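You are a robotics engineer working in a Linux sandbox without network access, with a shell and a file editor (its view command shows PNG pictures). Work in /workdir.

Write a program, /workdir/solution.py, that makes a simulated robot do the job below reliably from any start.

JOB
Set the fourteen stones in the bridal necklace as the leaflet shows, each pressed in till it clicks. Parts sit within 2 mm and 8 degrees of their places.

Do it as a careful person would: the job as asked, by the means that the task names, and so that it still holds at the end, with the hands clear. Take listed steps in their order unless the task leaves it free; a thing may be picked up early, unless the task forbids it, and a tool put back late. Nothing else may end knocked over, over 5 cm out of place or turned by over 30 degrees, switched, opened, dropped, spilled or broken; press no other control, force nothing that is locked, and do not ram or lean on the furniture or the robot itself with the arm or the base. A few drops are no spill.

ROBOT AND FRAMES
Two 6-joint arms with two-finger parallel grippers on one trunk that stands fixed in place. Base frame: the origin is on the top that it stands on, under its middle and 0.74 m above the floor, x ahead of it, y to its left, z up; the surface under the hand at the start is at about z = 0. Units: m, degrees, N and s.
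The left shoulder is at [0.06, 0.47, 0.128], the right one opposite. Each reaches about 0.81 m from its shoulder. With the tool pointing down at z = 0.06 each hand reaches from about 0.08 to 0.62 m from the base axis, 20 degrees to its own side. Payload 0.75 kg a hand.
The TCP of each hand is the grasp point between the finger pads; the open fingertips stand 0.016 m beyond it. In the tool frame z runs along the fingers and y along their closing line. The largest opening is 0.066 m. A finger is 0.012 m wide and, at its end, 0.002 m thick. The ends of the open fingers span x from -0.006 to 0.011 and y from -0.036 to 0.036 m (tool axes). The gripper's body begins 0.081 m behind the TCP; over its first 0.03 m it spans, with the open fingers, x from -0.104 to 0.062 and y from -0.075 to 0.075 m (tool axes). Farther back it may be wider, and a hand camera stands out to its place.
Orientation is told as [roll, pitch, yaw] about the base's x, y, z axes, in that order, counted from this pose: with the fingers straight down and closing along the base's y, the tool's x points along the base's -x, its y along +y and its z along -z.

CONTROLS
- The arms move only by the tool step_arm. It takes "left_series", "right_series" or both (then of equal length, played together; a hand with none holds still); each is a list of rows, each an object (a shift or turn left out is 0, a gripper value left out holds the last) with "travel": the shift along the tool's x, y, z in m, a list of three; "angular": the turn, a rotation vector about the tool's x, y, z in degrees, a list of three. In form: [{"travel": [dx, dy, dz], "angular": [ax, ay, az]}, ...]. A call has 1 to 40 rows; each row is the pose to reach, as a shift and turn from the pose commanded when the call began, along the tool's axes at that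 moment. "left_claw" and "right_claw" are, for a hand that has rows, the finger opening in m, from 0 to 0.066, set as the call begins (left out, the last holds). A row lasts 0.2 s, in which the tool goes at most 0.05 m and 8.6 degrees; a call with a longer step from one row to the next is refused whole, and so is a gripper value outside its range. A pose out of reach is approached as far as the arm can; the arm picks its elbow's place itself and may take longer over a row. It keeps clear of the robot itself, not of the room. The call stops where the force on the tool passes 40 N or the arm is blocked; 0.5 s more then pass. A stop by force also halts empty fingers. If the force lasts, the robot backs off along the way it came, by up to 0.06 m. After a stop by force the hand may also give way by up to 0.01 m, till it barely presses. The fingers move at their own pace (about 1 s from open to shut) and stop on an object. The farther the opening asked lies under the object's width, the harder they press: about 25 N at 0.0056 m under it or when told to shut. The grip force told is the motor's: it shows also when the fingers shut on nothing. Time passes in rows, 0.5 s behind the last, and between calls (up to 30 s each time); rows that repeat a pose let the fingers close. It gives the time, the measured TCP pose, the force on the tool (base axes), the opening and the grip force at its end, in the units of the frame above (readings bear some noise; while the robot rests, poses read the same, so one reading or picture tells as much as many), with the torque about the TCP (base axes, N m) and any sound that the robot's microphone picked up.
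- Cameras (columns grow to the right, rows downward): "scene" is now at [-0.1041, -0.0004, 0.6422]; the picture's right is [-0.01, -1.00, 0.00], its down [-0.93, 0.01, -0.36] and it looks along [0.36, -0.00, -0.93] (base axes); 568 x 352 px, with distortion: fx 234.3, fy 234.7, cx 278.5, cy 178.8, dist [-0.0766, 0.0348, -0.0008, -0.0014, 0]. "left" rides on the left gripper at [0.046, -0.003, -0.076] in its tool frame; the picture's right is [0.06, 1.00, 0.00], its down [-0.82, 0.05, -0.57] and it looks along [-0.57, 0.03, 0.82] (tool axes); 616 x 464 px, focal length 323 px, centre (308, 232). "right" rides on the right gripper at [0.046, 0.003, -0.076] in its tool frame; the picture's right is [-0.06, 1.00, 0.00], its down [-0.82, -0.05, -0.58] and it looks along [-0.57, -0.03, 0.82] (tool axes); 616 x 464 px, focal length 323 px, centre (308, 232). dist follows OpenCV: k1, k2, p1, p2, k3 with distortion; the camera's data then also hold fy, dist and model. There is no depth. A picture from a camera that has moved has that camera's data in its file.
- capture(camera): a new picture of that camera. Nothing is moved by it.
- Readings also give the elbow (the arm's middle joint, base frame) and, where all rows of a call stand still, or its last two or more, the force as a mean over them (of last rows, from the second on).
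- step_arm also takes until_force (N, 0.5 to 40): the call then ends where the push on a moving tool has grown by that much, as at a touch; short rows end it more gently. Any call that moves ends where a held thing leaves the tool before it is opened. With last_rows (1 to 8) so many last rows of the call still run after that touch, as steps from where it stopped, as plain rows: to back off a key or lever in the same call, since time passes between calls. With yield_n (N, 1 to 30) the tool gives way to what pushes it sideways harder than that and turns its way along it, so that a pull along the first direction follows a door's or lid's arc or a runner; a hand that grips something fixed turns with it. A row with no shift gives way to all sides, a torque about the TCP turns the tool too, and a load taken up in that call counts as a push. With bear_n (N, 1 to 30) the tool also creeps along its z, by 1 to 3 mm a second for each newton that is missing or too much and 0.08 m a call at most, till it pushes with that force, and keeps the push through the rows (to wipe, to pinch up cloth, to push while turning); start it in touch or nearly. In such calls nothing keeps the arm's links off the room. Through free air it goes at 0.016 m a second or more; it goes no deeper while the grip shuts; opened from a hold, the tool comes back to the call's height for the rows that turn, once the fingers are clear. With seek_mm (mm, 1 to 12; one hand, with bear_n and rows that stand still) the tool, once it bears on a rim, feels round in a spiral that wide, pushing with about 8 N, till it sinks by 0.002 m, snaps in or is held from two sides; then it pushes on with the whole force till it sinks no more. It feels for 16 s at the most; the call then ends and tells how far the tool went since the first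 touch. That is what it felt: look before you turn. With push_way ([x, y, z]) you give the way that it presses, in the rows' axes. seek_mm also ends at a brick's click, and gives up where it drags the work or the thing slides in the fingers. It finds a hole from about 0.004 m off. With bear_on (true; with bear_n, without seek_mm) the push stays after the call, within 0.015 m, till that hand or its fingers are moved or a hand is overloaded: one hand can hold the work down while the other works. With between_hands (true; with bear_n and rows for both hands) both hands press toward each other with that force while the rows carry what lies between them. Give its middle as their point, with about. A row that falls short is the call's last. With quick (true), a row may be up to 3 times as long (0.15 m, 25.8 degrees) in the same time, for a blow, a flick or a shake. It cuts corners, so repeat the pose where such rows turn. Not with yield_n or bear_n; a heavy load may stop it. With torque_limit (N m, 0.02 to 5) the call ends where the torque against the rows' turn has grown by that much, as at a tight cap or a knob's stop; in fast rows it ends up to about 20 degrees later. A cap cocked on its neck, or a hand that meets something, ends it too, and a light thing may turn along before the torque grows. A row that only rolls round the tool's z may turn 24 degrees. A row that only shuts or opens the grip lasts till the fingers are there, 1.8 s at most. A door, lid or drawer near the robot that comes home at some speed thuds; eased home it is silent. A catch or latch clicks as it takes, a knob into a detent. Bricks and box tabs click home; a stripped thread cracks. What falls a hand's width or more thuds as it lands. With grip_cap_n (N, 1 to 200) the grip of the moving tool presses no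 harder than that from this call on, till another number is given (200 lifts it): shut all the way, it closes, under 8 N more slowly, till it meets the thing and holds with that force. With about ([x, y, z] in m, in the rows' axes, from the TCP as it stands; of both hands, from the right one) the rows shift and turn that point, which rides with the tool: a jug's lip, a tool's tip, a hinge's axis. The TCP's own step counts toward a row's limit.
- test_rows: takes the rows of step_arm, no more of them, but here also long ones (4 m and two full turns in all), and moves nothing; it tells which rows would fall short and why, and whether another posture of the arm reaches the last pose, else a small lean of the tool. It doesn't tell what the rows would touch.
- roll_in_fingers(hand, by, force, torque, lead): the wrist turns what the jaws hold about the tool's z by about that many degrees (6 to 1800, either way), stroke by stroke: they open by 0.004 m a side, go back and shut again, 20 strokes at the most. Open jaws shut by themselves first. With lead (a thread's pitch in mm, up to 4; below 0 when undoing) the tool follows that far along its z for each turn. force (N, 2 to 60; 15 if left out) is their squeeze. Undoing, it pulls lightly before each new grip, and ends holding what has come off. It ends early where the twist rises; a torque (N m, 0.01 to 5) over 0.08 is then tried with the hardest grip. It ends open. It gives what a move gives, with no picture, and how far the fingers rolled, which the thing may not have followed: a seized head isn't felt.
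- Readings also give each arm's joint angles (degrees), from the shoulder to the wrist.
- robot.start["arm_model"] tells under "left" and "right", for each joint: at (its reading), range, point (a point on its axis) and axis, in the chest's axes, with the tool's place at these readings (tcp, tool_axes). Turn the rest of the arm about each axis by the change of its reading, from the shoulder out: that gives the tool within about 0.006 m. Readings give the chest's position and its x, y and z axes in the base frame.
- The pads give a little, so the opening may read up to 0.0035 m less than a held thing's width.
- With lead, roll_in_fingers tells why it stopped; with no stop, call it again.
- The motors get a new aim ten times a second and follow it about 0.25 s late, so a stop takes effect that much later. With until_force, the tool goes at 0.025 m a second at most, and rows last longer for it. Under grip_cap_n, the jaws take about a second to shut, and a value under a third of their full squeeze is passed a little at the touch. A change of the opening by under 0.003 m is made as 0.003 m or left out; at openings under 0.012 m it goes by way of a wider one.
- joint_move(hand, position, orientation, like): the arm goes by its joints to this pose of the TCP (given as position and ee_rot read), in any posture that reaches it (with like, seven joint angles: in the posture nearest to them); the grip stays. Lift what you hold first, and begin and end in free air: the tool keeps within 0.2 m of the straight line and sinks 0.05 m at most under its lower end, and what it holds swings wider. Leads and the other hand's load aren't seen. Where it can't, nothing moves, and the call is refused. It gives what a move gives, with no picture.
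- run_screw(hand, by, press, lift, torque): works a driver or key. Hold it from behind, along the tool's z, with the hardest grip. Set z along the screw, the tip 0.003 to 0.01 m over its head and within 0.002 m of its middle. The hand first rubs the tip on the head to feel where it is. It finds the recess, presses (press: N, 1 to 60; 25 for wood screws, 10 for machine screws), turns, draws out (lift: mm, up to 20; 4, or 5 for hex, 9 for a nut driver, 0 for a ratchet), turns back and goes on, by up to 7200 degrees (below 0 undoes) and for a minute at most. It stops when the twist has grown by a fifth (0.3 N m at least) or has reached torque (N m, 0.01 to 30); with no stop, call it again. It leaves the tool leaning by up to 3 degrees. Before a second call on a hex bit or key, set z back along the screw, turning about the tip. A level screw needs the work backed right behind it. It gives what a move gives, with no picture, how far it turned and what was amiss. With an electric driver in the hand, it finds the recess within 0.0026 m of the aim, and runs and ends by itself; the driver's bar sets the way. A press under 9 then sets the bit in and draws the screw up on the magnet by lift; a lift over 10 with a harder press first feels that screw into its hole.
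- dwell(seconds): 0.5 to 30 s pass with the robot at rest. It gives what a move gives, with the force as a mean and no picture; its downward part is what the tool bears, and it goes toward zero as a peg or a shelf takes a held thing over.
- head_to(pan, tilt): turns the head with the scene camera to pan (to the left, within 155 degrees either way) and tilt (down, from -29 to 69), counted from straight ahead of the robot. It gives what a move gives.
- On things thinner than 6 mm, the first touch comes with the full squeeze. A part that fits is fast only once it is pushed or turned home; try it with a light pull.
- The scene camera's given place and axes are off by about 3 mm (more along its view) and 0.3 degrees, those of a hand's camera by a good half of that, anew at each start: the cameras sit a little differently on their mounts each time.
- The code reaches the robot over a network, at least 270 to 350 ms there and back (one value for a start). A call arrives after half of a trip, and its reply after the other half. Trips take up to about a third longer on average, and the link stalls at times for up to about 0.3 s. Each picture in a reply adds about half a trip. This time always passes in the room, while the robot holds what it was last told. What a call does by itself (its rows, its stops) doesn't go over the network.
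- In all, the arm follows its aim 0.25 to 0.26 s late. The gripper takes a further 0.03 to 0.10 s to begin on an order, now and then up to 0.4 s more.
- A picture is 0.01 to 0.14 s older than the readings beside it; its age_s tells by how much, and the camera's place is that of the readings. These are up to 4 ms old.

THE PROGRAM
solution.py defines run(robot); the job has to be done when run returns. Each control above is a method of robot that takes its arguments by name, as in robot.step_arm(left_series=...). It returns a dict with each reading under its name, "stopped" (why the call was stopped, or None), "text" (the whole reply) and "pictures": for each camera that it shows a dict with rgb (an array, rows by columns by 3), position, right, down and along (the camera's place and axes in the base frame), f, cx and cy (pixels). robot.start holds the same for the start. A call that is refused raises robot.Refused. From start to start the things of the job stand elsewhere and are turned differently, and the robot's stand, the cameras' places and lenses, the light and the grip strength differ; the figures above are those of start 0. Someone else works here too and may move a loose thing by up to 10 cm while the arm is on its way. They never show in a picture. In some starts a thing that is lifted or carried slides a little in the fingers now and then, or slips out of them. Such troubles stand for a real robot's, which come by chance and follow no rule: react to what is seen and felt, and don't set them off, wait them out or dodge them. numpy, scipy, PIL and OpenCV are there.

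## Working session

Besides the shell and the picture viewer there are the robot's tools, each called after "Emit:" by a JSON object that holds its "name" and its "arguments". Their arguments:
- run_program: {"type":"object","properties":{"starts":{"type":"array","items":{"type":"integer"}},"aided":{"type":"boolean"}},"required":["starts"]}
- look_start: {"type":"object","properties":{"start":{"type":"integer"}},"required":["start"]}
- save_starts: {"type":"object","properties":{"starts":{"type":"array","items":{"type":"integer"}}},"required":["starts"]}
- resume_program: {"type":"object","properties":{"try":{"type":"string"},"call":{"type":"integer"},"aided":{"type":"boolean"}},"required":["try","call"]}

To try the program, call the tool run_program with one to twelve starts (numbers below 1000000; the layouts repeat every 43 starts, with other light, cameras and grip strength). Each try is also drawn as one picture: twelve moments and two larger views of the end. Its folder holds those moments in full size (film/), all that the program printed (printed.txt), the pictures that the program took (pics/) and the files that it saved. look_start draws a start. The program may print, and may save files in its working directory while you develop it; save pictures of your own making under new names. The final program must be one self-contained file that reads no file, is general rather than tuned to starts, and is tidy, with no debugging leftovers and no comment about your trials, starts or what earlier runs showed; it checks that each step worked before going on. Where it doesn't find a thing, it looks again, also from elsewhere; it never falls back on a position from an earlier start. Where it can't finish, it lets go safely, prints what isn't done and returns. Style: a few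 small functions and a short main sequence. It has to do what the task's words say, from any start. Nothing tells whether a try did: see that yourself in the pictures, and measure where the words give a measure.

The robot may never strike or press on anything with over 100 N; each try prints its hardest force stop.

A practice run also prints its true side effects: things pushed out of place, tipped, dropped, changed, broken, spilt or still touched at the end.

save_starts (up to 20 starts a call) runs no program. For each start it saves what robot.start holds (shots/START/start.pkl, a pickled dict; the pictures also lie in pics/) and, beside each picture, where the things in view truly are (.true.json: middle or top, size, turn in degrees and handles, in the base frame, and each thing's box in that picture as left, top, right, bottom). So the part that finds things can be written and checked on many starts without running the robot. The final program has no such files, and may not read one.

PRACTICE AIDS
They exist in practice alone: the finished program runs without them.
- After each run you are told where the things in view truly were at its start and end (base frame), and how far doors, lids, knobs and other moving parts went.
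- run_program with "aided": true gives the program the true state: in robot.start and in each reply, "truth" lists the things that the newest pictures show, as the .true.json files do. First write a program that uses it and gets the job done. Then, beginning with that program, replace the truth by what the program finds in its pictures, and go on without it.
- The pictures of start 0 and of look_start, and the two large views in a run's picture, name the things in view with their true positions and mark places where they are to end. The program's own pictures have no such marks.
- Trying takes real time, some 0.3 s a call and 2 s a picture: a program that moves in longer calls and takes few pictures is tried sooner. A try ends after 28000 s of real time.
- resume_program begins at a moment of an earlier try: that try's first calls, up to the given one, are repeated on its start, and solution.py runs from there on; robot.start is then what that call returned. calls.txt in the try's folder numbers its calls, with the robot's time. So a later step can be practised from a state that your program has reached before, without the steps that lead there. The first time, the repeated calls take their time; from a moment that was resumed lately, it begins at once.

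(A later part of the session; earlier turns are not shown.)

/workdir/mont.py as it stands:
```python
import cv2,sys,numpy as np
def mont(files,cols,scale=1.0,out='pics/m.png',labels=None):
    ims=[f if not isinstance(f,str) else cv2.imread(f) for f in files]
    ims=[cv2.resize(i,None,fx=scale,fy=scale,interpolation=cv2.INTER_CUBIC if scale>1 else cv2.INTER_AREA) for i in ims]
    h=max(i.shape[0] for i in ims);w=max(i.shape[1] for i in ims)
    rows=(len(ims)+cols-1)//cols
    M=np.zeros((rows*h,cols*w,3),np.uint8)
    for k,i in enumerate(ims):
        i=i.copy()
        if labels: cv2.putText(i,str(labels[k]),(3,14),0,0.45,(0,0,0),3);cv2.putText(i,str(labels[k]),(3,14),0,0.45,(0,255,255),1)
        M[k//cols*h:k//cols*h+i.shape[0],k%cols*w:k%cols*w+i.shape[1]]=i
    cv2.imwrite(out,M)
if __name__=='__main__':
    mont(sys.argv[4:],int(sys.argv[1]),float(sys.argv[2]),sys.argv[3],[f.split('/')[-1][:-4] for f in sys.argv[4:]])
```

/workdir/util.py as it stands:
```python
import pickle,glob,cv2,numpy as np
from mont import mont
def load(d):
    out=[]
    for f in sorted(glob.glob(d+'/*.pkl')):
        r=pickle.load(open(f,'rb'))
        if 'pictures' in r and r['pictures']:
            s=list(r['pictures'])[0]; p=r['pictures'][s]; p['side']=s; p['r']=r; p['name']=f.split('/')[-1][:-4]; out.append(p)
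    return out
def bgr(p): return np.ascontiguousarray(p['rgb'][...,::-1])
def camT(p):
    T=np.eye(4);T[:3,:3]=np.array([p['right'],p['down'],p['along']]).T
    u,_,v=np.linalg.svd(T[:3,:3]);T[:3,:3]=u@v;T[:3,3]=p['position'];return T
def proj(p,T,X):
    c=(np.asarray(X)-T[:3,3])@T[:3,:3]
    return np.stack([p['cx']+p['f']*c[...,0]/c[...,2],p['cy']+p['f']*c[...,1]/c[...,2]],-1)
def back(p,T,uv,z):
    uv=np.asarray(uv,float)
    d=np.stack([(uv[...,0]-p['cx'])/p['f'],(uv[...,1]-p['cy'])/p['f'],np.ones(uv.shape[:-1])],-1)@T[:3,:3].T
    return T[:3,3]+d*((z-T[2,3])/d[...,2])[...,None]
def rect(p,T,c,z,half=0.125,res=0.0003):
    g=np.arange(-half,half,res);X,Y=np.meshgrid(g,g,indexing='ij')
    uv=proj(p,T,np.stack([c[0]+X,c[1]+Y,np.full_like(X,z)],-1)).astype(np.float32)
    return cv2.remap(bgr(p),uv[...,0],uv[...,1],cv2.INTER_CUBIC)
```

View /workdir/pics/m.png

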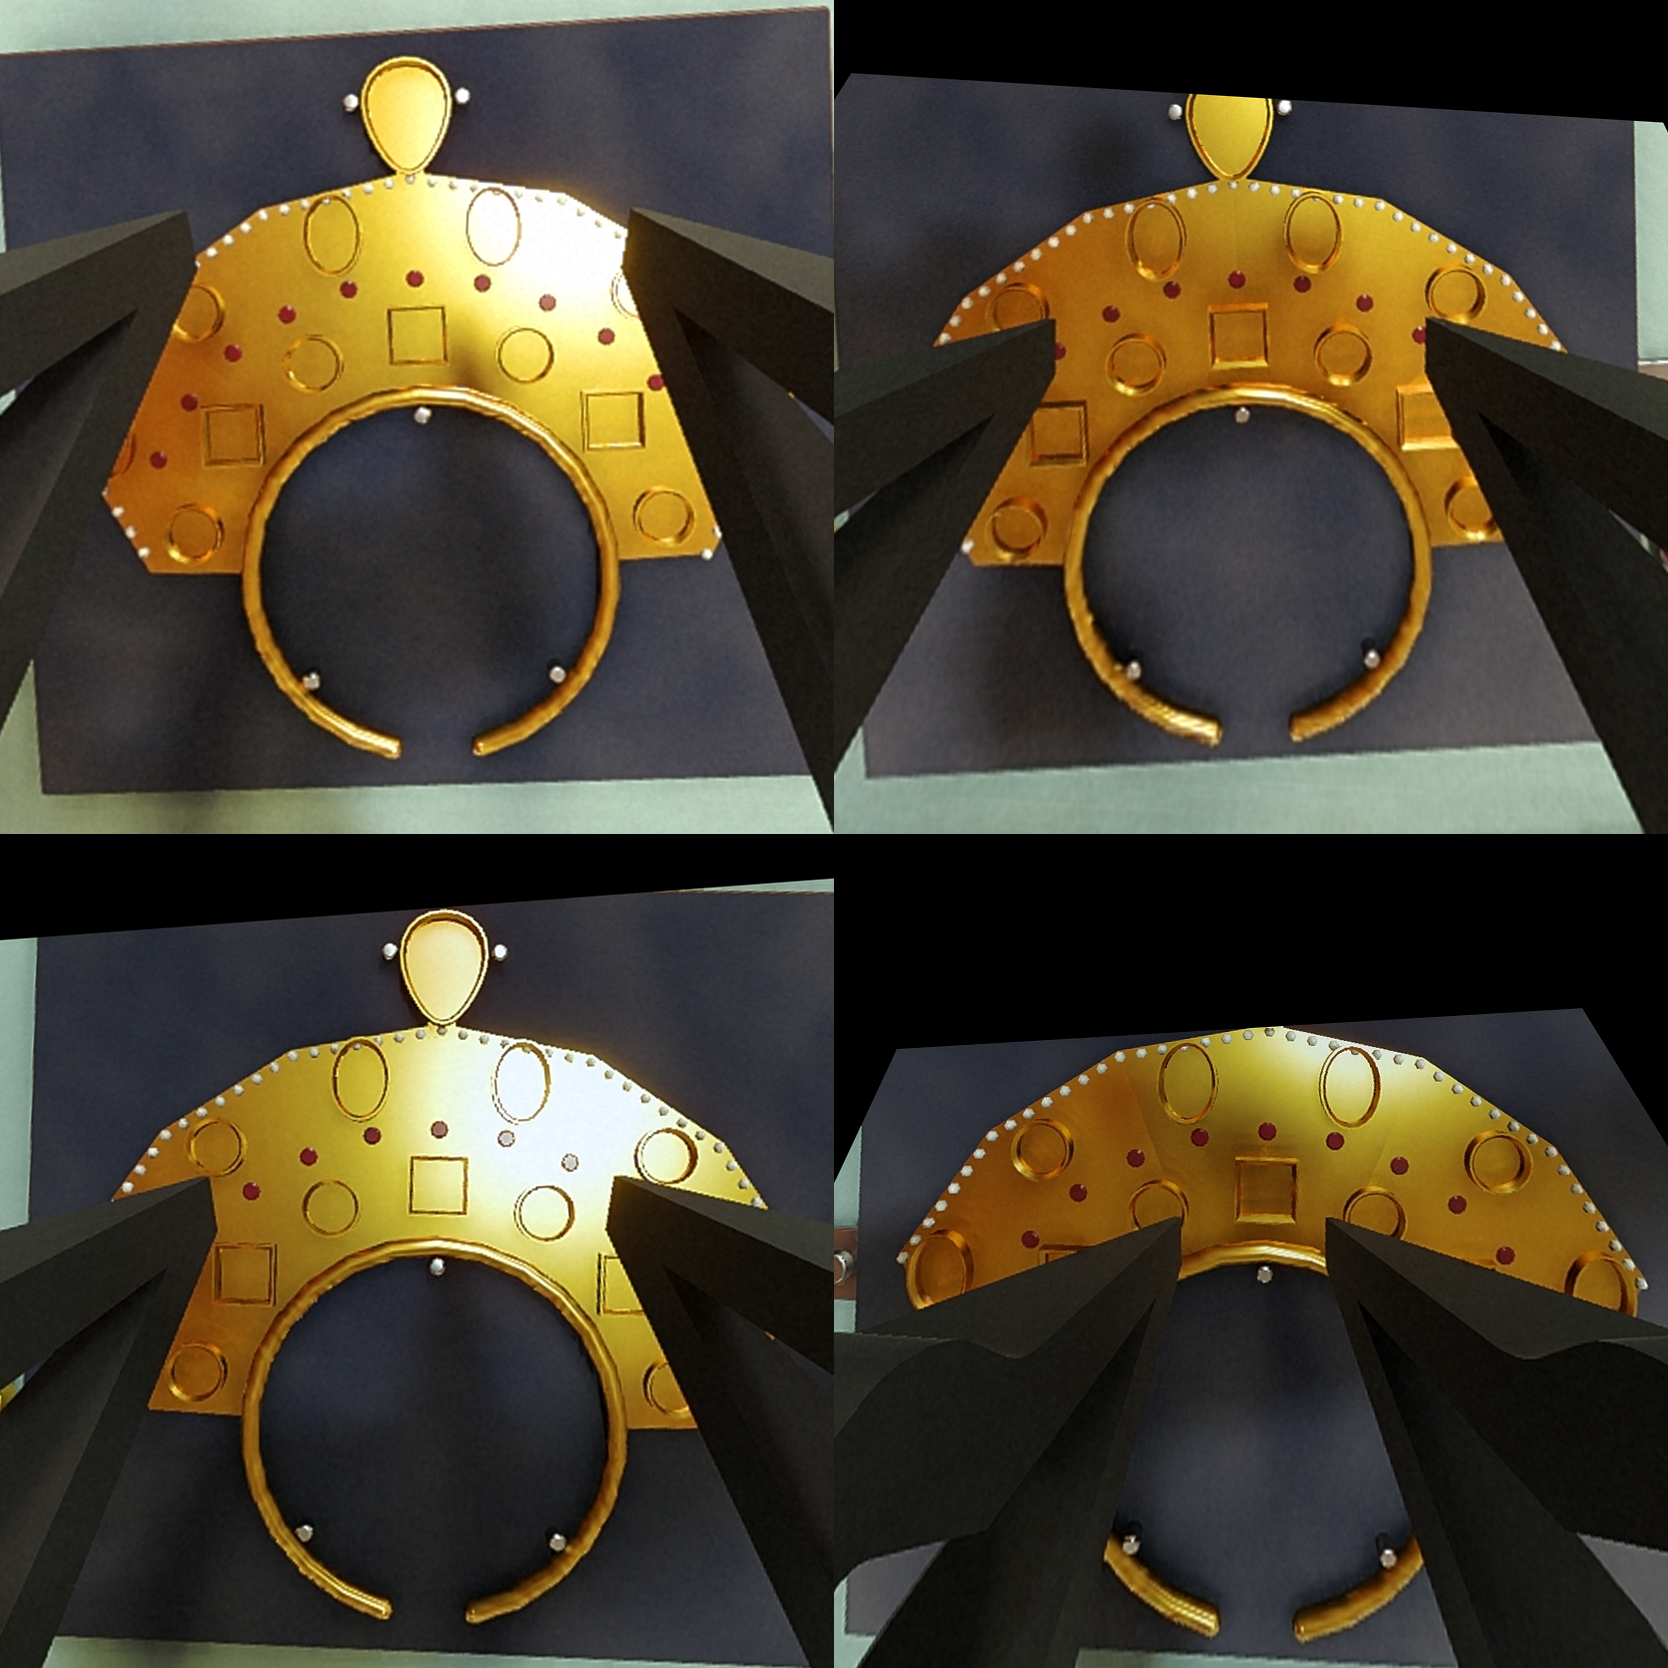

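```bash
cd /workdir; cat > ba1.py <<'E'
from util import *
from scipy.optimize import least_squares
from scipy.spatial.transform import Rotation as Rot
from scipy import ndimage as ndi
P=load('runs/006_start0')[:12]+load('runs/005_start0')[1:4]
def peaks(resp,thr,size=7):
    m=(resp==ndi.maximum_filter(resp,size))&(resp>thr); r,c=np.nonzero(m); ok=(r>2)&(c>2)&(r<resp.shape[0]-3)&(c<resp.shape[1]-3); r,c=r[ok],c[ok]
    dr=.5*(resp[r-1,c]-resp[r+1,c])/(resp[r-1,c]-2*resp[r,c]+resp[r+1,c]); dc=.5*(resp[r,c-1]-resp[r,c+1])/(resp[r,c-1]-2*resp[r,c]+resp[r,c+1])
    return np.c_[r+dr,c+dc],resp[r,c]
def blob(im,s,sign):
    g=cv2.GaussianBlur(im,(0,0),s)*sign
    a=-cv2.Sobel(g,-1,2,0,ksize=3)/4;b=-cv2.Sobel(g,-1,0,2,ksize=3)/4;c=-cv2.Sobel(g,-1,1,1,ksize=3)/4
    return ((a+b)/2-np.sqrt(((a-b)/2)**2+c*c))*s*s
res=.0003;half=.135
def feats(p,T,c):
    I=rect(p,T,c,.014,half,res).astype(np.float32)
    d,_=peaks(blob(np.log(I[...,1]+20),5,-1),.08)
    b,_=peaks(blob(I[...,0],3,1),9)
    f=lambda q:np.c_[c[0]-half+q*res if False else q*res-half+np.array(c),np.full(len(q),.014)]
    return proj(p,T,f(d)),proj(p,T,f(b))
if __name__=='__main__':
    out=[]
    for p in P:
        d,b=feats(p,camT(p),[.273,.02]); im=cv2.resize(bgr(p),None,fx=1.4,fy=1.4)
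        for q in d: cv2.circle(im,tuple(int(v) for v in q*1.4),8,(0,255,0))
        for q in b: cv2.circle(im,tuple(int(v) for v in q*1.4),6,(255,0,0))
        out.append(im)
    mont([out[i] for i in (0,5,10,14)],2)
E
python3 ba1.py
```

```text
(no output)
```

View /workdir/pics/m.png

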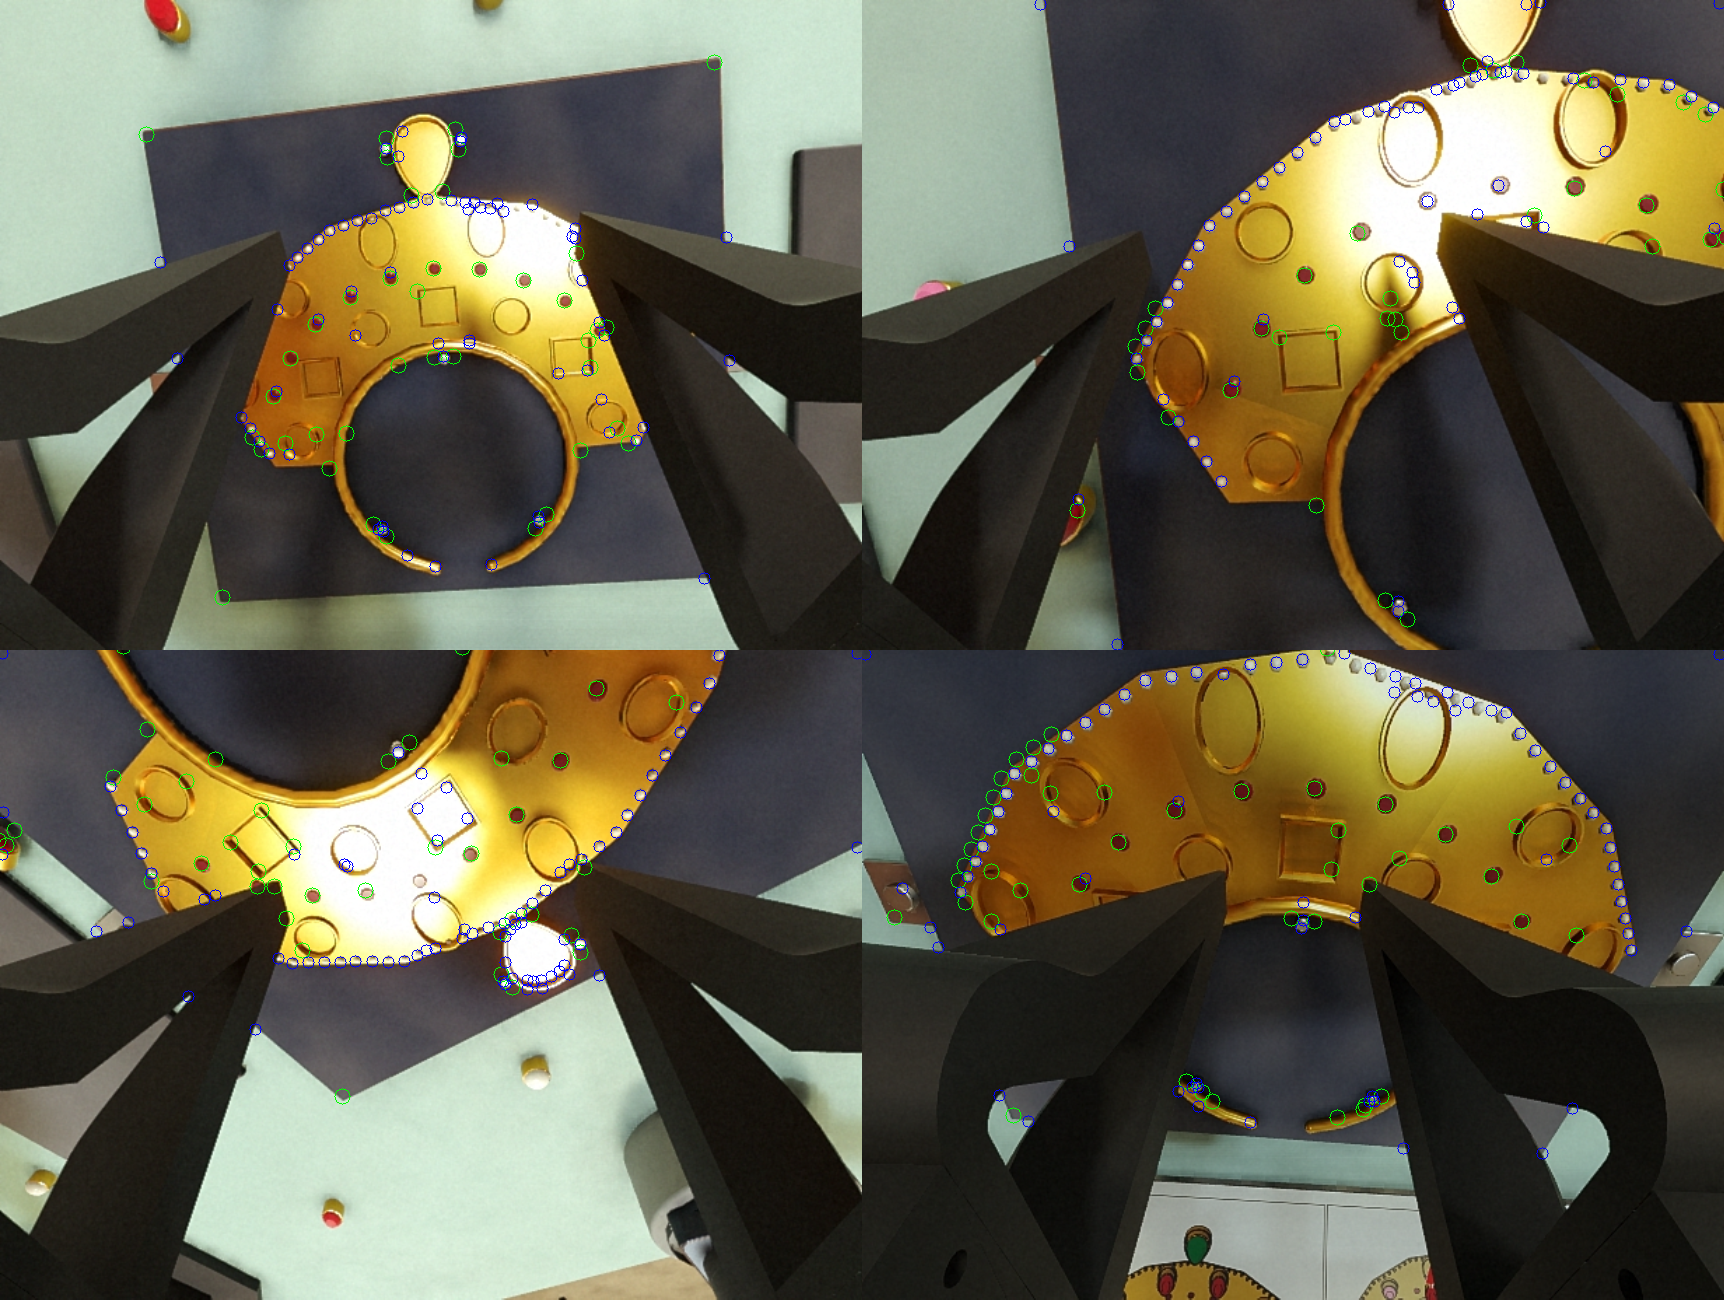

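```bash
cd /workdir; cat > lib1.py <<'E'
import numpy as np, cv2, pickle
from scipy.spatial.transform import Rotation as Rot
DOWN = np.diag([-1., 1., -1.])
JOINTS=[0,1,3,4,5,6]
def pose(p, R):
    T=np.eye(4); T[:3,:3]=R; T[:3,3]=p; return T
def ori(rpy): return Rot.from_euler('xyz', rpy, degrees=True).as_matrix() @ DOWN
def rotvec(R): return Rot.from_matrix(R).as_rotvec()
class Kin:
    def __init__(s, start, side):
        m=start['arm_model'][side]; chest=np.array(start['chest position'])
        s.at=np.radians(m['at'])[JOINTS]; s.pts=np.array(m['point'])[JOINTS]+chest
        s.ax=np.array(m['axis'])[JOINTS]; s.ax/=np.linalg.norm(s.ax,axis=1)[:,None]
        s.lim=np.radians(m['range'])[JOINTS]
        s.home=pose(np.array(m['tcp'])+chest, Rot.from_matrix(np.array(m['tool_axes']).T).as_matrix())
    def fk(s,q):
        T=np.eye(4); P=[];A=[]
        for p,a,R in zip(s.pts,s.ax,Rot.from_rotvec(s.ax*(q-s.at)[:,None]).as_matrix()):
            P.append(T[:3,:3]@p+T[:3,3]);A.append(T[:3,:3]@a); T=T@pose(p-R@p,R)
        T=T@s.home
        return T, np.r_[np.cross(A,T[:3,3]-P).T,np.array(A).T]
    def ik(s,G,q):
        q=np.array(q,float)
        for _ in range(40):
            T,J=s.fk(q); e=np.r_[G[:3,3]-T[:3,3],rotvec(G[:3,:3]@T[:3,:3].T)]
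            if np.abs(e).max()<1e-6: break
            d=np.linalg.solve(J.T@J+1e-6*np.eye(6),J.T@e); q+=d/max(1,np.abs(d).max()/.3)
        return q
class Arm(Kin):
    def __init__(s, robot, side):
        super().__init__(robot.start,side)
        s.robot, s.side = robot, side
        s.read(robot.start); s.qc=s.q.copy(); s.log=[]
    def read(s, r):
        s.r = r
        s.T=pose(r[s.side+'_position'],ori(r[s.side+'_ee_rot'])); s.p=s.T[:3,3]
        s.qr=np.radians(r[s.side+'_joint angles'])[JOINTS]
        s.q=s.ik(s.T,s.qr)
        s.w=np.r_[r.get(s.side+'_mean force',r[s.side+'_ft_force']),r[s.side+'_wrist_torque']]
        s.tau=s.fk(s.q)[1].T@s.w
        s.open = r[s.side+'_opening']
        return r
    def play(s,qs,claw=None,**kw):
        inv=np.linalg.inv(s.fk(s.qc)[0]); rows=[]
        for q in qs:
            D=inv@s.fk(q)[0]; rows.append(dict(travel=list(D[:3,3]),angular=list(np.degrees(rotvec(D[:3,:3])))))
        a={s.side+'_series':rows}
        if claw is not None: a[s.side+'_claw']=claw
        r=s.read(s.robot.step_arm(**a, **kw)); s.qc=np.array(qs[-1]); return r
    def goq(s,q,hold=0,**kw):
        A,B=s.fk(s.qc)[0],s.fk(q)[0]
        n=int(max(1,np.ceil(np.linalg.norm(A[:3,3]-B[:3,3])/.025),np.ceil(np.degrees(np.abs(q-s.qc).max())/5.5)))
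        qs=[s.qc+(q-s.qc)*k/n for k in range(1,n+1)]+[q]*hold
        for k in range(0,len(qs),40): r=s.play(qs[k:k+40],**kw)
        return r
    def solve(s,p,rpy):
        sg=1 if s.side=='left' else -1
        az=np.arctan2(p[1]-s.pts[0][1],p[0]-s.pts[0][0])
        q0=np.array([-sg*az,.4,1.2,0,1.5,-sg*az+sg*np.radians(rpy[2])])
        return s.ik(pose(p,ori(rpy)),q0)
    def go(s,p,rpy=(0,0,0),**kw): return s.goq(s.solve(p,rpy),**kw)
    def rec(s,tag='',pic=False):
        d=dict(tag=tag,qc=s.qc.copy(),q=s.q.copy(),qr=s.qr.copy(),w=s.w.copy(),tau=s.tau.copy(),T=s.T.copy(),r={k:v for k,v in s.r.items() if k!='pictures'},side=s.side)
        if pic: c=s.robot.capture(camera=s.side); d['pic']=c['pictures'][s.side]; d['truth']=c.get('truth')
        LOG.append(d)
        return d
LOG=[]
def dump(robot): pickle.dump((LOG,{k:v for k,v in robot.start.items()}),open('log.pk','wb'))
np.set_printoptions(precision=3,suppress=True,linewidth=200)
E
python3 - <<'E'
from lib1 import *
import glob
S=pickle.load(open('shots/0/start.pkl','rb'))
class R: start=S
A={s:Arm(R,s) for s in('left','right')}
for f in sorted(glob.glob('runs/006_start0/*.pkl'))[::3]:
    r=pickle.load(open(f,'rb'))['read'];a=A[f.split('_')[-1][:-4]];a.read(r)
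    print(np.degrees(a.q-a.qr),(a.fk(a.qr)[0][:3,3]-a.p)*1000,a.tau)
for s in A: print(np.degrees(A[s].solve([.3,0,.05],[0,0,20])))
E
cat lib1.py > solution.py; cat >> solution.py <<'E'
def run(robot):
    L=Arm(robot,'left'); R=Arm(robot,'right')
    L.go([0.27,0.35,0.2]); L.rec('park')
    for A,sg in ((R,-1),(L,1)):
        A.go([.23,.02,.12],claw=0.02); A.rec('up'); A.go([.23,.02,.07],hold=3); A.rec('home',True)
        q0=A.qc.copy()
        for j,amp in enumerate([2,1.5,1.5,4,3,4]):
            for k,u in enumerate([.25,.5,.75,1,.75,.5,.25,0,-.25,-.5,-.75,-1,-.75,-.5,-.25,0]):
                q=q0.copy(); q[j]+=np.radians(amp*u); A.goq(q,hold=3); d=A.rec(f'j{j}',pic=(sg<0 and k in(1,3,5,7,9,11,13,15)))
                print(A.side,j,round(amp*u,2),np.degrees(A.q-q0),A.tau)
        A.go([.27,.35*sg,.2])
    dump(robot)
E
```

```text
[-0.032 -0.066  0.205 -0.009 -0.145 -0.063] [-0.21   0.106  0.417] [ 0.727  0.612  1.376 -0.048  1.341 -0.048]
[ 0.059 -0.023  0.14  -0.01  -0.051 -0.059] [0.656 0.204 0.457] [-0.497  0.312 -0.484 -0.172 -0.635 -0.073]
[-0.014 -0.676  1.382 -0.185 -0.62  -0.346] [0.008 0.297 0.168] [ 0.019 -0.368 -0.026  0.06   0.305 -0.035]
[-0.011 -0.044 -0.04  -0.043  0.071  0.056] [-0.212  0.148 -0.609] [-0.68  -0.339 -1.436 -0.177 -1.131  0.06 ]
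[ 0.073 -0.133  0.218 -0.01  -0.107  0.084] [ 0.754  0.203 -0.092] [-0.103 -0.389 -0.701 -0.024 -0.428  0.04 ]
[-0.001 -0.134  0.136 -0.034 -0.132  0.076] [-0.111  0.067 -0.529] [ 0.145  0.043 -0.202  0.067 -0.22  -0.009]
[-0.037  0.026 -0.041  0.026  0.016 -0.05 ] [-0.234  0.039 -0.035] [-0.97  -0.262  1.556 -0.66   1.222 -0.012]
[ 0.007  0.031 -0.06   0.02   0.012  0.014] [-0.038  0.22  -0.029] [-0.429 -0.666 -0.839  0.11  -0.386 -0.006]
[ 0.054 -0.034  0.098 -0.013 -0.037  0.005] [0.498 0.109 0.153] [-2.569 -0.947  2.898 -0.889  3.894 -0.703]
[ 0.052 -0.062  0.114 -0.004  0.039  0.006] [ 0.663 -0.1   -0.133] [-2.746 -0.872  1.777 -0.829  2.671 -0.507]
[-0.015  0.035  0.044 -0.009  0.013 -0.037] [ 0.031 -0.29   0.486] [-0.016 -3.516 -2.86   1.07  -0.668 -0.023]
[62.941 39.43  64.514  0.045 76.067 82.886]
[62.954 39.427 64.509  0.036 76.086 42.898]
```

Emit:
{"name": "run_program", "arguments": {"starts": [0]}}

```text
start 0: the program ran to its end; ended at 389 s after 249 calls; force stops 0; side effects: none; picture: runs/007_start0/film.png
truly, at the start (base frame, m): green square stone middle [0.083, -0.333, 0.006], turned 137.0 degrees; blue square stone middle [0.353, 0.232, 0.012], turned -170.0 degrees; blue square stone middle [0.151, 0.378, 0.006], turned 114.0 degrees; white pearl stone middle [0.216, -0.288, 0.006], turned 180.0 degrees; white pearl stone middle [0.417, -0.175, 0.006], turned -2.0 degrees; white pearl stone middle [0.205, 0.375, 0.006], turned 145.0 degrees; white pearl stone middle [0.115, 0.055, 0.006], turned -139.0 degrees; pink round stone middle [0.251, -0.156, 0.006], turned 133.0 degrees; pink round stone middle [0.06, -0.1, 0.006], turned 158.0 degrees; red oval stone middle [0.108, -0.09, 0.006], turned -63.0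 degrees; red oval stone middle [0.338, 0.165, 0.007], turned 18.0 degrees; red oval stone middle [0.325, -0.124, 0.006], turned 47.0 degrees; red oval stone middle [0.07, 0.236, 0.006], turned -120.0 degrees; green pear stone middle [0.263, -0.372, 0.01], turned 79.0 degrees; bridal necklace middle [0.273, 0.02, 0.015], turned -90.0 degrees; leaflet middle [0.541, -0.016, 0.133], turned -89.0 degrees
truly, at the end (base frame, m): green square stone middle [0.083, -0.333, 0.006], turned 137.0 degrees; blue square stone middle [0.353, 0.232, 0.012], turned -170.0 degrees; blue square stone middle [0.151, 0.378, 0.006], turned 114.0 degrees; white pearl stone middle [0.216, -0.288, 0.006], turned 180.0 degrees; white pearl stone middle [0.417, -0.175, 0.006], turned -2.0 degrees; white pearl stone middle [0.205, 0.375, 0.006], turned 145.0 degrees; white pearl stone middle [0.115, 0.055, 0.006], turned -139.0 degrees; pink round stone middle [0.251, -0.156, 0.006], turned 133.0 degrees; pink round stone middle [0.06, -0.1, 0.006], turned 158.0 degrees; red oval stone middle [0.108, -0.09, 0.006], turned -63.0 degrees; red oval stone middle [0.338, 0.165, 0.007], turned 18.0 degrees; red oval stone middle [0.325, -0.124, 0.006], turned 47.0 degrees; red oval stone middle [0.07, 0.236, 0.006], turned -120.0 degrees; green pear stone middle [0.263, -0.372, 0.01], turned 79.0 degrees; bead mat middle [0.319, -0.279, 0.003], turned -83.0 degrees; bead mat middle [0.281, 0.258, 0.003], turned -91.0 degrees
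202  0.362  0.002  0.417  0.001]
left 4 0 [-0.179 -0.431  0.204 -0.085 -0.124 -0.053] [-0.099 -0.047  0.16  -0.042  0.177  0.02 ]
left 4 -0.75 [-0.109 -0.364  0.139 -0.12  -0.887  0.024] [ 0.048 -0.226  0.113 -0.002  0.248 -0.03 ]
left 4 -1.5 [-0.148 -0.364  0.087 -0.034 -1.338  0.054] [-0.035 -0.112  0.428 -0.049  0.427 -0.03 ]
left 4 -2.25 [-0.149 -0.393  0.226 -0.256 -2.596  0.108] [-0.15  -0.494 -0.813 -0.091 -0.352 -0.021]
left 4 -3 [-0.167 -0.359  0.175 -0.18  -2.766  0.063] [-0.065 -0.154 -0.099 -0.082  0.017 -0.022]
left 4 -2.25 [-0.157 -0.41   0.479 -0.218 -2.925  0.087] [ 0.117 -0.571 -0.957  0.025 -0.443 -0.04 ]
left 4 -1.5 [-0.115 -0.382  0.412 -0.15  -2.218  0.217] [-0.04  -0.155 -0.483 -0.059 -0.266 -0.021]
left 4 -0.75 [-0.143 -0.384  0.409 -0.036 -0.786  0.066] [-0.141  0.076  0.436 -0.047  0.279  0.01 ]
left 4 0 [-0.117 -0.346  0.361 -0.197 -0.086  0.044] [-0.14   0.292  0.769 -0.068  0.457 -0.05 ]
left 5 1.0 [-0.101 -0.362  0.389 -0.262 -0.223  1.081] [-0.161  0.069  0.313 -0.084  0.198 -0.01 ]
left 5 2.0 [-0.122 -0.365  0.455 -0.296 -0.505  1.87 ] [-0.071 -0.115  0.073 -0.077  0.121 -0.06 ]
left 5 3.0 [-0.156 -0.375  0.471 -0.235 -0.381  2.817] [-0.088  0.065  0.575 -0.049  0.387 -0.04 ]
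left 5 4 [-0.142 -0.407  0.506 -0.301 -0.189  3.852] [-0.075 -0.019  0.656 -0.024  0.471 -0.04 ]
left 5 3.0 [-0.096 -0.383  0.426 -0.338 -0.356  3.309] [-0.029 -0.12   0.019 -0.     0.102  0.04 ]
left 5 2.0 [-0.116 -0.407  0.506 -0.299 -0.194  2.478] [0.088 0.252 0.803 0.03  0.516 0.   ]
left 5 1.0 [-0.124 -0.395  0.485 -0.263 -0.284  1.458] [0.001 0.118 0.645 0.038 0.433 0.03 ]
left 5 0 [-0.13  -0.348  0.387 -0.249 -0.553  0.446] [ 0.052 -0.49  -0.763  0.004 -0.34   0.039]
left 5 -1.0 [-0.138 -0.368  0.421 -0.24  -0.57  -0.564] [-0.081 -0.225 -0.144  0.013 -0.038  0.07 ]
left 5 -2.0 [-0.146 -0.388  0.454 -0.23  -0.587 -1.575] [-0.095 -0.097 -0.087  0.021 -0.08   0.041]
left 5 -3.0 [-0.126 -0.354  0.396 -0.263 -0.474 -2.545] [ 0.071 -0.04  -0.089  0.084 -0.066  0.01 ]
left 5 -4 [-0.129 -0.356  0.4   -0.255 -0.48  -3.55 ] [ 0.05  -0.023  0.03   0.066  0.027  0.06 ]
left 5 -3.0 [-0.137 -0.391  0.459 -0.258 -0.502 -3.157] [-0.094 -0.025 -0.01  -0.097 -0.013 -0.04 ]
left 5 -2.0 [-0.158 -0.372  0.426 -0.25  -0.262 -2.28 ] [ 0.06   0.162  0.658 -0.009  0.41  -0.05 ]
left 5 -1.0 [-0.161 -0.342  0.396 -0.272 -0.482 -1.376] [-0.175  0.029  0.123 -0.128  0.115 -0.03 ]
left 5 0 [-0.142 -0.359  0.424 -0.098 -0.1   -0.211] [-0.192  0.223  0.798 -0.117  0.491 -0.06 ]
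```

```bash
cd /workdir; ls runs; head -96 runs/007*/printed.txt
```

```text
002_start1
005_start0
006_start0
007_start0
right 0 0.5 [ 0.145  0.286 -0.464 -0.744  0.138  0.105] [-0.097 -0.632 -0.486 -0.077 -0.077 -0.031]
right 0 1.0 [ 0.733  0.472 -0.442 -0.845  0.213  0.118] [-0.019 -0.45  -0.148 -0.042  0.07  -0.039]
right 0 1.5 [ 1.087  0.439 -0.052 -0.652 -0.078  0.132] [-0.085 -0.64  -0.679 -0.02  -0.249 -0.021]
right 0 2 [ 1.759  0.411  0.058 -0.749 -0.193  0.128] [-0.086 -0.267 -0.127  0.003  0.033  0.07 ]
right 0 1.5 [ 1.751  0.498 -0.096 -0.782 -0.031  0.126] [ 0.205 -0.307 -0.21   0.097 -0.018  0.03 ]
right 0 1.0 [ 1.188  0.424 -0.005 -0.652 -0.11   0.134] [ 0.057 -0.43  -0.274  0.053 -0.01   0.02 ]
right 0 0.5 [ 0.854  0.426  0.05  -0.749 -0.2    0.123] [-0.098 -0.554 -0.608  0.01  -0.197  0.049]
right 0 0 [ 0.39   0.52  -0.078 -0.749 -0.166  0.158] [ 0.09  -0.239 -0.293  0.03  -0.155 -0.07 ]
right 0 -0.5 [-0.171  0.395  0.048 -0.846 -0.199  0.119] [ 0.11  -0.125  0.09   0.029  0.126  0.02 ]
right 0 -1.0 [-0.887  0.446 -0.025 -0.622  0.109  0.152] [-0.023  0.196  0.742  0.044  0.537 -0.01 ]
right 0 -1.5 [-1.162  0.579 -0.218 -0.722  0.453  0.098] [0.119 0.303 1.192 0.068 0.902 0.03 ]
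right 0 -2 [-1.764  0.558 -0.124 -0.753  0.158  0.104] [ 0.172 -0.129  0.181  0.03   0.248 -0.03 ]
right 0 -1.5 [-1.745  0.517 -0.049 -0.722  0.346  0.116] [-0.117  0.093  0.741 -0.042  0.542 -0.019]
right 0 -1.0 [-1.357  0.492 -0.007 -0.689  0.234  0.097] [-0.183  0.029  0.769 -0.046  0.622  0.041]
right 0 -0.5 [-0.818  0.58  -0.103 -0.785  0.21   0.157] [-0.14   0.186  0.529 -0.058  0.402  0.02 ]
right 0 0 [-0.241  0.514  0.014 -0.786  0.159  0.135] [-0.105  0.028  0.563 -0.005  0.449 -0.02 ]
right 1 0.38 [-0.244  0.539  0.007 -0.783 -0.175  0.133] [-0.129 -0.44  -0.109 -0.054  0.146 -0.   ]
right 1 0.75 [-0.254  1.013 -0.01  -0.659 -0.061  0.198] [-0.003 -0.034  0.598 -0.047  0.528 -0.049]
right 1 1.12 [-0.255  1.333 -0.143 -0.825  0.225  0.235] [-0.017 -0.191  0.382 -0.004  0.41  -0.061]
right 1 1.5 [-0.265  1.91  -0.02  -0.77   0.285  0.212] [-0.114  0.198  1.013  0.009  0.787  0.049]
right 1 1.12 [-0.232  1.913 -0.219 -0.801  0.576  0.25 ] [0.042 0.594 1.387 0.046 0.914 0.04 ]
right 1 0.75 [-0.249  1.912 -0.221 -0.672  0.516  0.202] [-0.021  0.333  0.357  0.003  0.164  0.03 ]
right 1 0.38 [-0.243  1.976 -0.189 -0.736 -0.024  0.129] [-0.076 -0.112 -1.094  0.005 -0.86   0.039]
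right 1 0.0 [-0.251  1.93  -0.115 -0.676  0.391  0.102] [ 0.004  0.693  0.193  0.045 -0.201  0.04 ]
right 1 -0.38 [-0.255  1.616 -0.093 -0.736  0.24   0.114] [ 0.023  0.526 -0.295 -0.04  -0.47  -0.04 ]
right 1 -0.75 [-0.239  1.212 -0.064 -0.731  0.298  0.127] [-0.056  0.549 -0.271 -0.055 -0.512 -0.03 ]
right 1 -1.12 [-0.237  0.702 -0.085 -0.723  0.197  0.126] [ 0.07   0.325 -0.73  -0.008 -0.761 -0.01 ]
right 1 -1.5 [-0.234  0.303 -0.183 -0.715  0.061  0.123] [-0.044  0.403 -0.613 -0.038 -0.702 -0.011]
right 1 -1.12 [-0.22   0.353 -0.27  -0.651  0.228  0.222] [ 0.004  0.208 -0.424 -0.039 -0.482 -0.01 ]
right 1 -0.75 [-0.227  0.325 -0.162 -0.651  0.146  0.116] [-0.007 -0.034 -0.54  -0.023 -0.469  0.02 ]
right 1 -0.38 [-0.231  0.343 -0.174 -0.655  0.456  0.112] [0.058 0.013 0.287 0.049 0.214 0.   ]
right 1 0.0 [-0.241  0.321 -0.116 -0.652  0.104  0.103] [ 0.084 -0.346 -0.105  0.049  0.106 -0.031]
right 2 0.38 [-0.268  0.316  0.071 -0.815  0.079  0.214] [-0.021 -0.428 -0.337 -0.025 -0.092 -0.05 ]
right 2 0.75 [-0.261  0.32   0.419 -0.722  0.076  0.203] [ 0.114 -0.592 -0.632  0.01  -0.225  0.03 ]
right 2 1.12 [-0.279  0.261  0.92  -0.629 -0.017  0.166] [ 0.029 -0.574 -0.515 -0.033 -0.139  0.021]
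right 2 1.5 [-0.237  0.353  1.075 -0.632  0.052  0.208] [-0.127 -0.401 -0.304 -0.03  -0.1    0.051]
right 2 1.12 [-0.244  0.476  1.079 -0.635  0.241  0.2  ] [-0.18   0.071  0.734 -0.011  0.625  0.049]
right 2 0.75 [-0.275  0.481  0.756 -0.636  0.559  0.167] [-0.096  0.508  1.497 -0.001  1.016  0.03 ]
right 2 0.38 [-0.231  0.541  0.329 -0.631  0.611  0.208] [-0.091  0.494  1.403  0.021  0.978  0.09 ]
right 2 0.0 [-0.231  0.6    0.216 -0.853  0.06   0.164] [-0.118  0.07   0.355 -0.     0.296  0.039]
right 2 -0.38 [-0.254  0.591 -0.456 -0.848  0.425  0.132] [-0.037  0.308  0.93  -0.046  0.697 -0.041]
right 2 -0.75 [-0.261  0.639 -0.564 -0.685  0.327  0.088] [-0.078  0.433  1.078 -0.095  0.744 -0.03 ]
right 2 -1.12 [-0.256  0.626 -1.108 -0.68   0.569  0.086] [-0.025  0.453  1.361 -0.043  0.927 -0.049]
right 2 -1.5 [-0.211  0.606 -1.268 -0.676  0.433  0.13 ] [-0.064  0.542  1.264  0.006  0.837  0.04 ]
right 2 -1.12 [-0.23   0.56  -1.186 -0.643  0.302  0.104] [-0.027 -0.071  0.146 -0.017  0.193 -0.001]
right 2 -0.75 [-0.259  0.594 -1.246 -0.609  0.233  0.067] [-0.034 -0.453 -0.501 -0.023 -0.24  -0.02 ]
right 2 -0.38 [-0.241  0.638 -0.894 -0.841  0.183  0.139] [-0.101 -0.548 -0.656 -0.017 -0.299 -0.04 ]
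right 2 0.0 [-0.248  0.577 -0.336 -0.749  0.035  0.118] [-0.075 -0.553 -0.727 -0.111 -0.407 -0.019]
right 3 1.0 [-0.224  0.555 -0.26  -0.036  0.116  0.184] [-0.217 -0.212 -0.085 -0.112  0.002  0.01 ]
right 3 2.0 [-0.262  0.543 -0.269  1.163  0.115  0.085] [-0.048 -0.462 -0.603 -0.073 -0.26  -0.019]
right 3 3.0 [-0.243  0.58  -0.256  2.267  0.003  0.169] [-0.05  -0.417 -0.41  -0.04  -0.112  0.003]
right 3 4 [-0.231  0.581 -0.252  2.976  0.443  0.135] [-0.054  0.146  0.793 -0.057  0.592  0.019]
right 3 3.0 [-0.233  0.612 -0.325  2.424  0.515  0.148] [-0.06  -0.07   0.279  0.031  0.297  0.031]
right 3 2.0 [-0.23   0.578 -0.268  1.388  0.363  0.168] [ 0.015 -0.298 -0.058  0.057  0.128 -0.009]
right 3 1.0 [-0.258  0.626 -0.248  0.287  0.036  0.078] [-0.076 -0.711 -0.797 -0.021 -0.306 -0.01 ]
right 3 0 [-0.181  0.614 -0.205 -0.46   0.282  0.221] [-0.232 -0.19   0.095 -0.028  0.135  0.06 ]
right 3 -1.0 [-0.274  0.593 -0.141 -1.334 -0.057  0.128] [-0.093 -0.56  -0.803  0.004 -0.392  0.019]
right 3 -2.0 [-0.24   0.655 -0.245 -2.505  0.218  0.132] [-0.046 -0.426 -0.362  0.016 -0.096  0.009]
right 3 -3.0 [-0.253  0.605 -0.129 -3.773  0.344  0.123] [-0.057  0.005  0.319  0.033  0.237 -0.007]
right 3 -4 [-0.257  0.576 -0.076 -4.228  0.372  0.131] [0.012 0.17  0.759 0.119 0.554 0.062]
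right 3 -3.0 [-0.23   0.606 -0.109 -3.806  0.419  0.154] [-0.032  0.057  0.435 -0.035  0.369 -0.022]
right 3 -2.0 [-0.239  0.669 -0.193 -2.9    0.65   0.124] [-0.117  0.519  1.241 -0.037  0.821  0.001]
right 3 -1.0 [-0.26   0.662 -0.176 -1.793  0.281  0.147] [-0.051 -0.229 -0.128 -0.088  0.026 -0.   ]
right 3 0 [-0.26   0.591 -0.062 -0.883  0.126  0.139] [ 0.001 -0.023  0.154 -0.029  0.132 -0.009]
right 4 0.75 [-0.263  0.574 -0.044 -0.73   0.916  0.096] [-0.037  0.066  0.526 -0.036  0.425 -0.02 ]
right 4 1.5 [-0.258  0.637 -0.162 -0.64   1.636  0.074] [-0.049 -0.13   0.308 -0.033  0.336  0.031]
right 4 2.25 [-0.211  0.652 -0.172 -0.641  2.264  0.212] [ 0.127 -0.146  0.1    0.023  0.129 -0.019]
right 4 3 [-0.22   0.592 -0.085 -0.811  2.71   0.134] [-0.012 -0.134 -0.11  -0.029 -0.053 -0.06 ]
right 4 2.25 [-0.233  0.536 -0.017 -0.809  2.381  0.125] [-0.046 -0.315 -0.179 -0.026  0.022 -0.01 ]
right 4 1.5 [-0.261  0.605 -0.145 -0.64   1.651  0.07 ] [ 0.049 -0.356 -0.406 -0.015 -0.148 -0.061]
right 4 0.75 [-0.241  0.555 -0.059 -0.703  1.488  0.107] [-0.063  0.32   1.081 -0.056  0.815 -0.06 ]
right 4 0 [-0.249  0.547  0.011 -0.686 -0.155  0.106] [-0.182 -0.381 -0.423 -0.089 -0.16  -0.081]
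right 4 -0.75 [-0.252  0.597 -0.077 -0.686 -0.117  0.102] [-0.224  0.207  0.974 -0.091  0.739 -0.02 ]
right 4 -1.5 [-0.257  0.631 -0.134 -0.673 -1.357  0.194] [-0.102 -0.268 -0.135 -0.04   0.013  0.05 ]
right 4 -2.25 [-0.226  0.574 -0.032 -0.738 -1.53   0.24 ] [-0.107  0.164  1.146 -0.044  0.913  0.04 ]
right 4 -3 [-0.251  0.608 -0.146 -0.726 -2.715  0.2  ] [-0.071 -0.262  0.052  0.003  0.181  0.06 ]
right 4 -2.25 [-0.257  0.626 -0.152 -0.86  -2.033  0.132] [ 0.03  -0.105  0.178  0.068  0.18   0.022]
right 4 -1.5 [-0.245  0.599 -0.077 -0.771 -1.415  0.228] [-0.131 -0.07   0.11  -0.059  0.12  -0.059]
right 4 -0.75 [-0.239  0.623 -0.046 -0.713 -0.711  0.223] [-0.048 -0.159 -0.065 -0.084 -0.02  -0.059]
right 4 0 [-0.234  0.617 -0.073 -0.655  0.082  0.213] [-0.087 -0.112 -0.13   0.038 -0.098  0.03 ]
right 5 1.0 [-0.234  0.631 -0.097 -0.683  0.191  0.619] [-0.113 -0.172  0.088 -0.056  0.13  -0.05 ]
right 5 2.0 [-0.247  0.582  0.088 -0.703 -0.151  1.913] [-0.18  -0.248 -0.208 -0.1   -0.063 -0.02 ]
right 5 3.0 [-0.254  0.581  0.091 -0.723 -0.047  2.81 ] [-0.054 -0.18  -0.051 -0.069  0.027 -0.06 ]
right 5 4 [-0.222  0.651 -0.011 -0.792  0.286  3.857] [ 0.     0.094  0.405 -0.012  0.293 -0.05 ]
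right 5 3.0 [-0.233  0.545  0.174 -0.787 -0.211  3.447] [-0.143 -0.398 -0.787 -0.005 -0.475  0.08 ]
right 5 2.0 [-0.226  0.568  0.133 -0.824 -0.109  2.562] [-0.112 -0.038 -0.041  0.013 -0.036  0.04 ]
right 5 1.0 [-0.226  0.62   0.041 -0.863  0.015  1.771] [-0.152 -0.063 -0.137  0.019 -0.108  0.04 ]
right 5 0 [-0.229  0.568  0.134 -0.875 -0.038  0.87 ] [-0.102 -0.294 -0.14   0.026 -0.017  0.071]
right 5 -1.0 [-0.249  0.623  0.094 -0.856 -0.166 -0.453] [-0.022 -0.38  -0.671 -0.03  -0.352  0.009]
right 5 -2.0 [-0.254  0.566  0.158 -0.652  0.106 -1.607] [-0.074 -0.073  0.181  0.03   0.218  0.049]
right 5 -3.0 [-0.261  0.558  0.19  -0.634 -0.025 -2.917] [ 0.045 -0.023 -0.134  0.043 -0.082  0.029]
right 5 -4 [-0.226  0.557  0.099 -0.702  0.47  -3.371] [-0.036  0.442  1.376  0.086  0.955  0.07 ]
right 5 -3.0 [-0.244  0.534  0.138 -0.663  0.361 -3.397] [-0.116  0.093  0.662 -0.048  0.564 -0.01 ]
right 5 -2.0 [-0.264  0.539  0.128 -0.61   0.282 -2.628] [ 0.085  0.266  0.822 -0.054  0.603 -0.039]
right 5 -1.0 [-0.248  0.601  0.015 -0.61   0.123 -1.211] [ 0.074 -0.135  0.036 -0.006  0.126 -0.081]
right 5 0 [-0.219  0.632 -0.039 -0.694  0.122 -0.263] [-0.018  0.01   0.203 -0.058  0.171 -0.05 ]
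```

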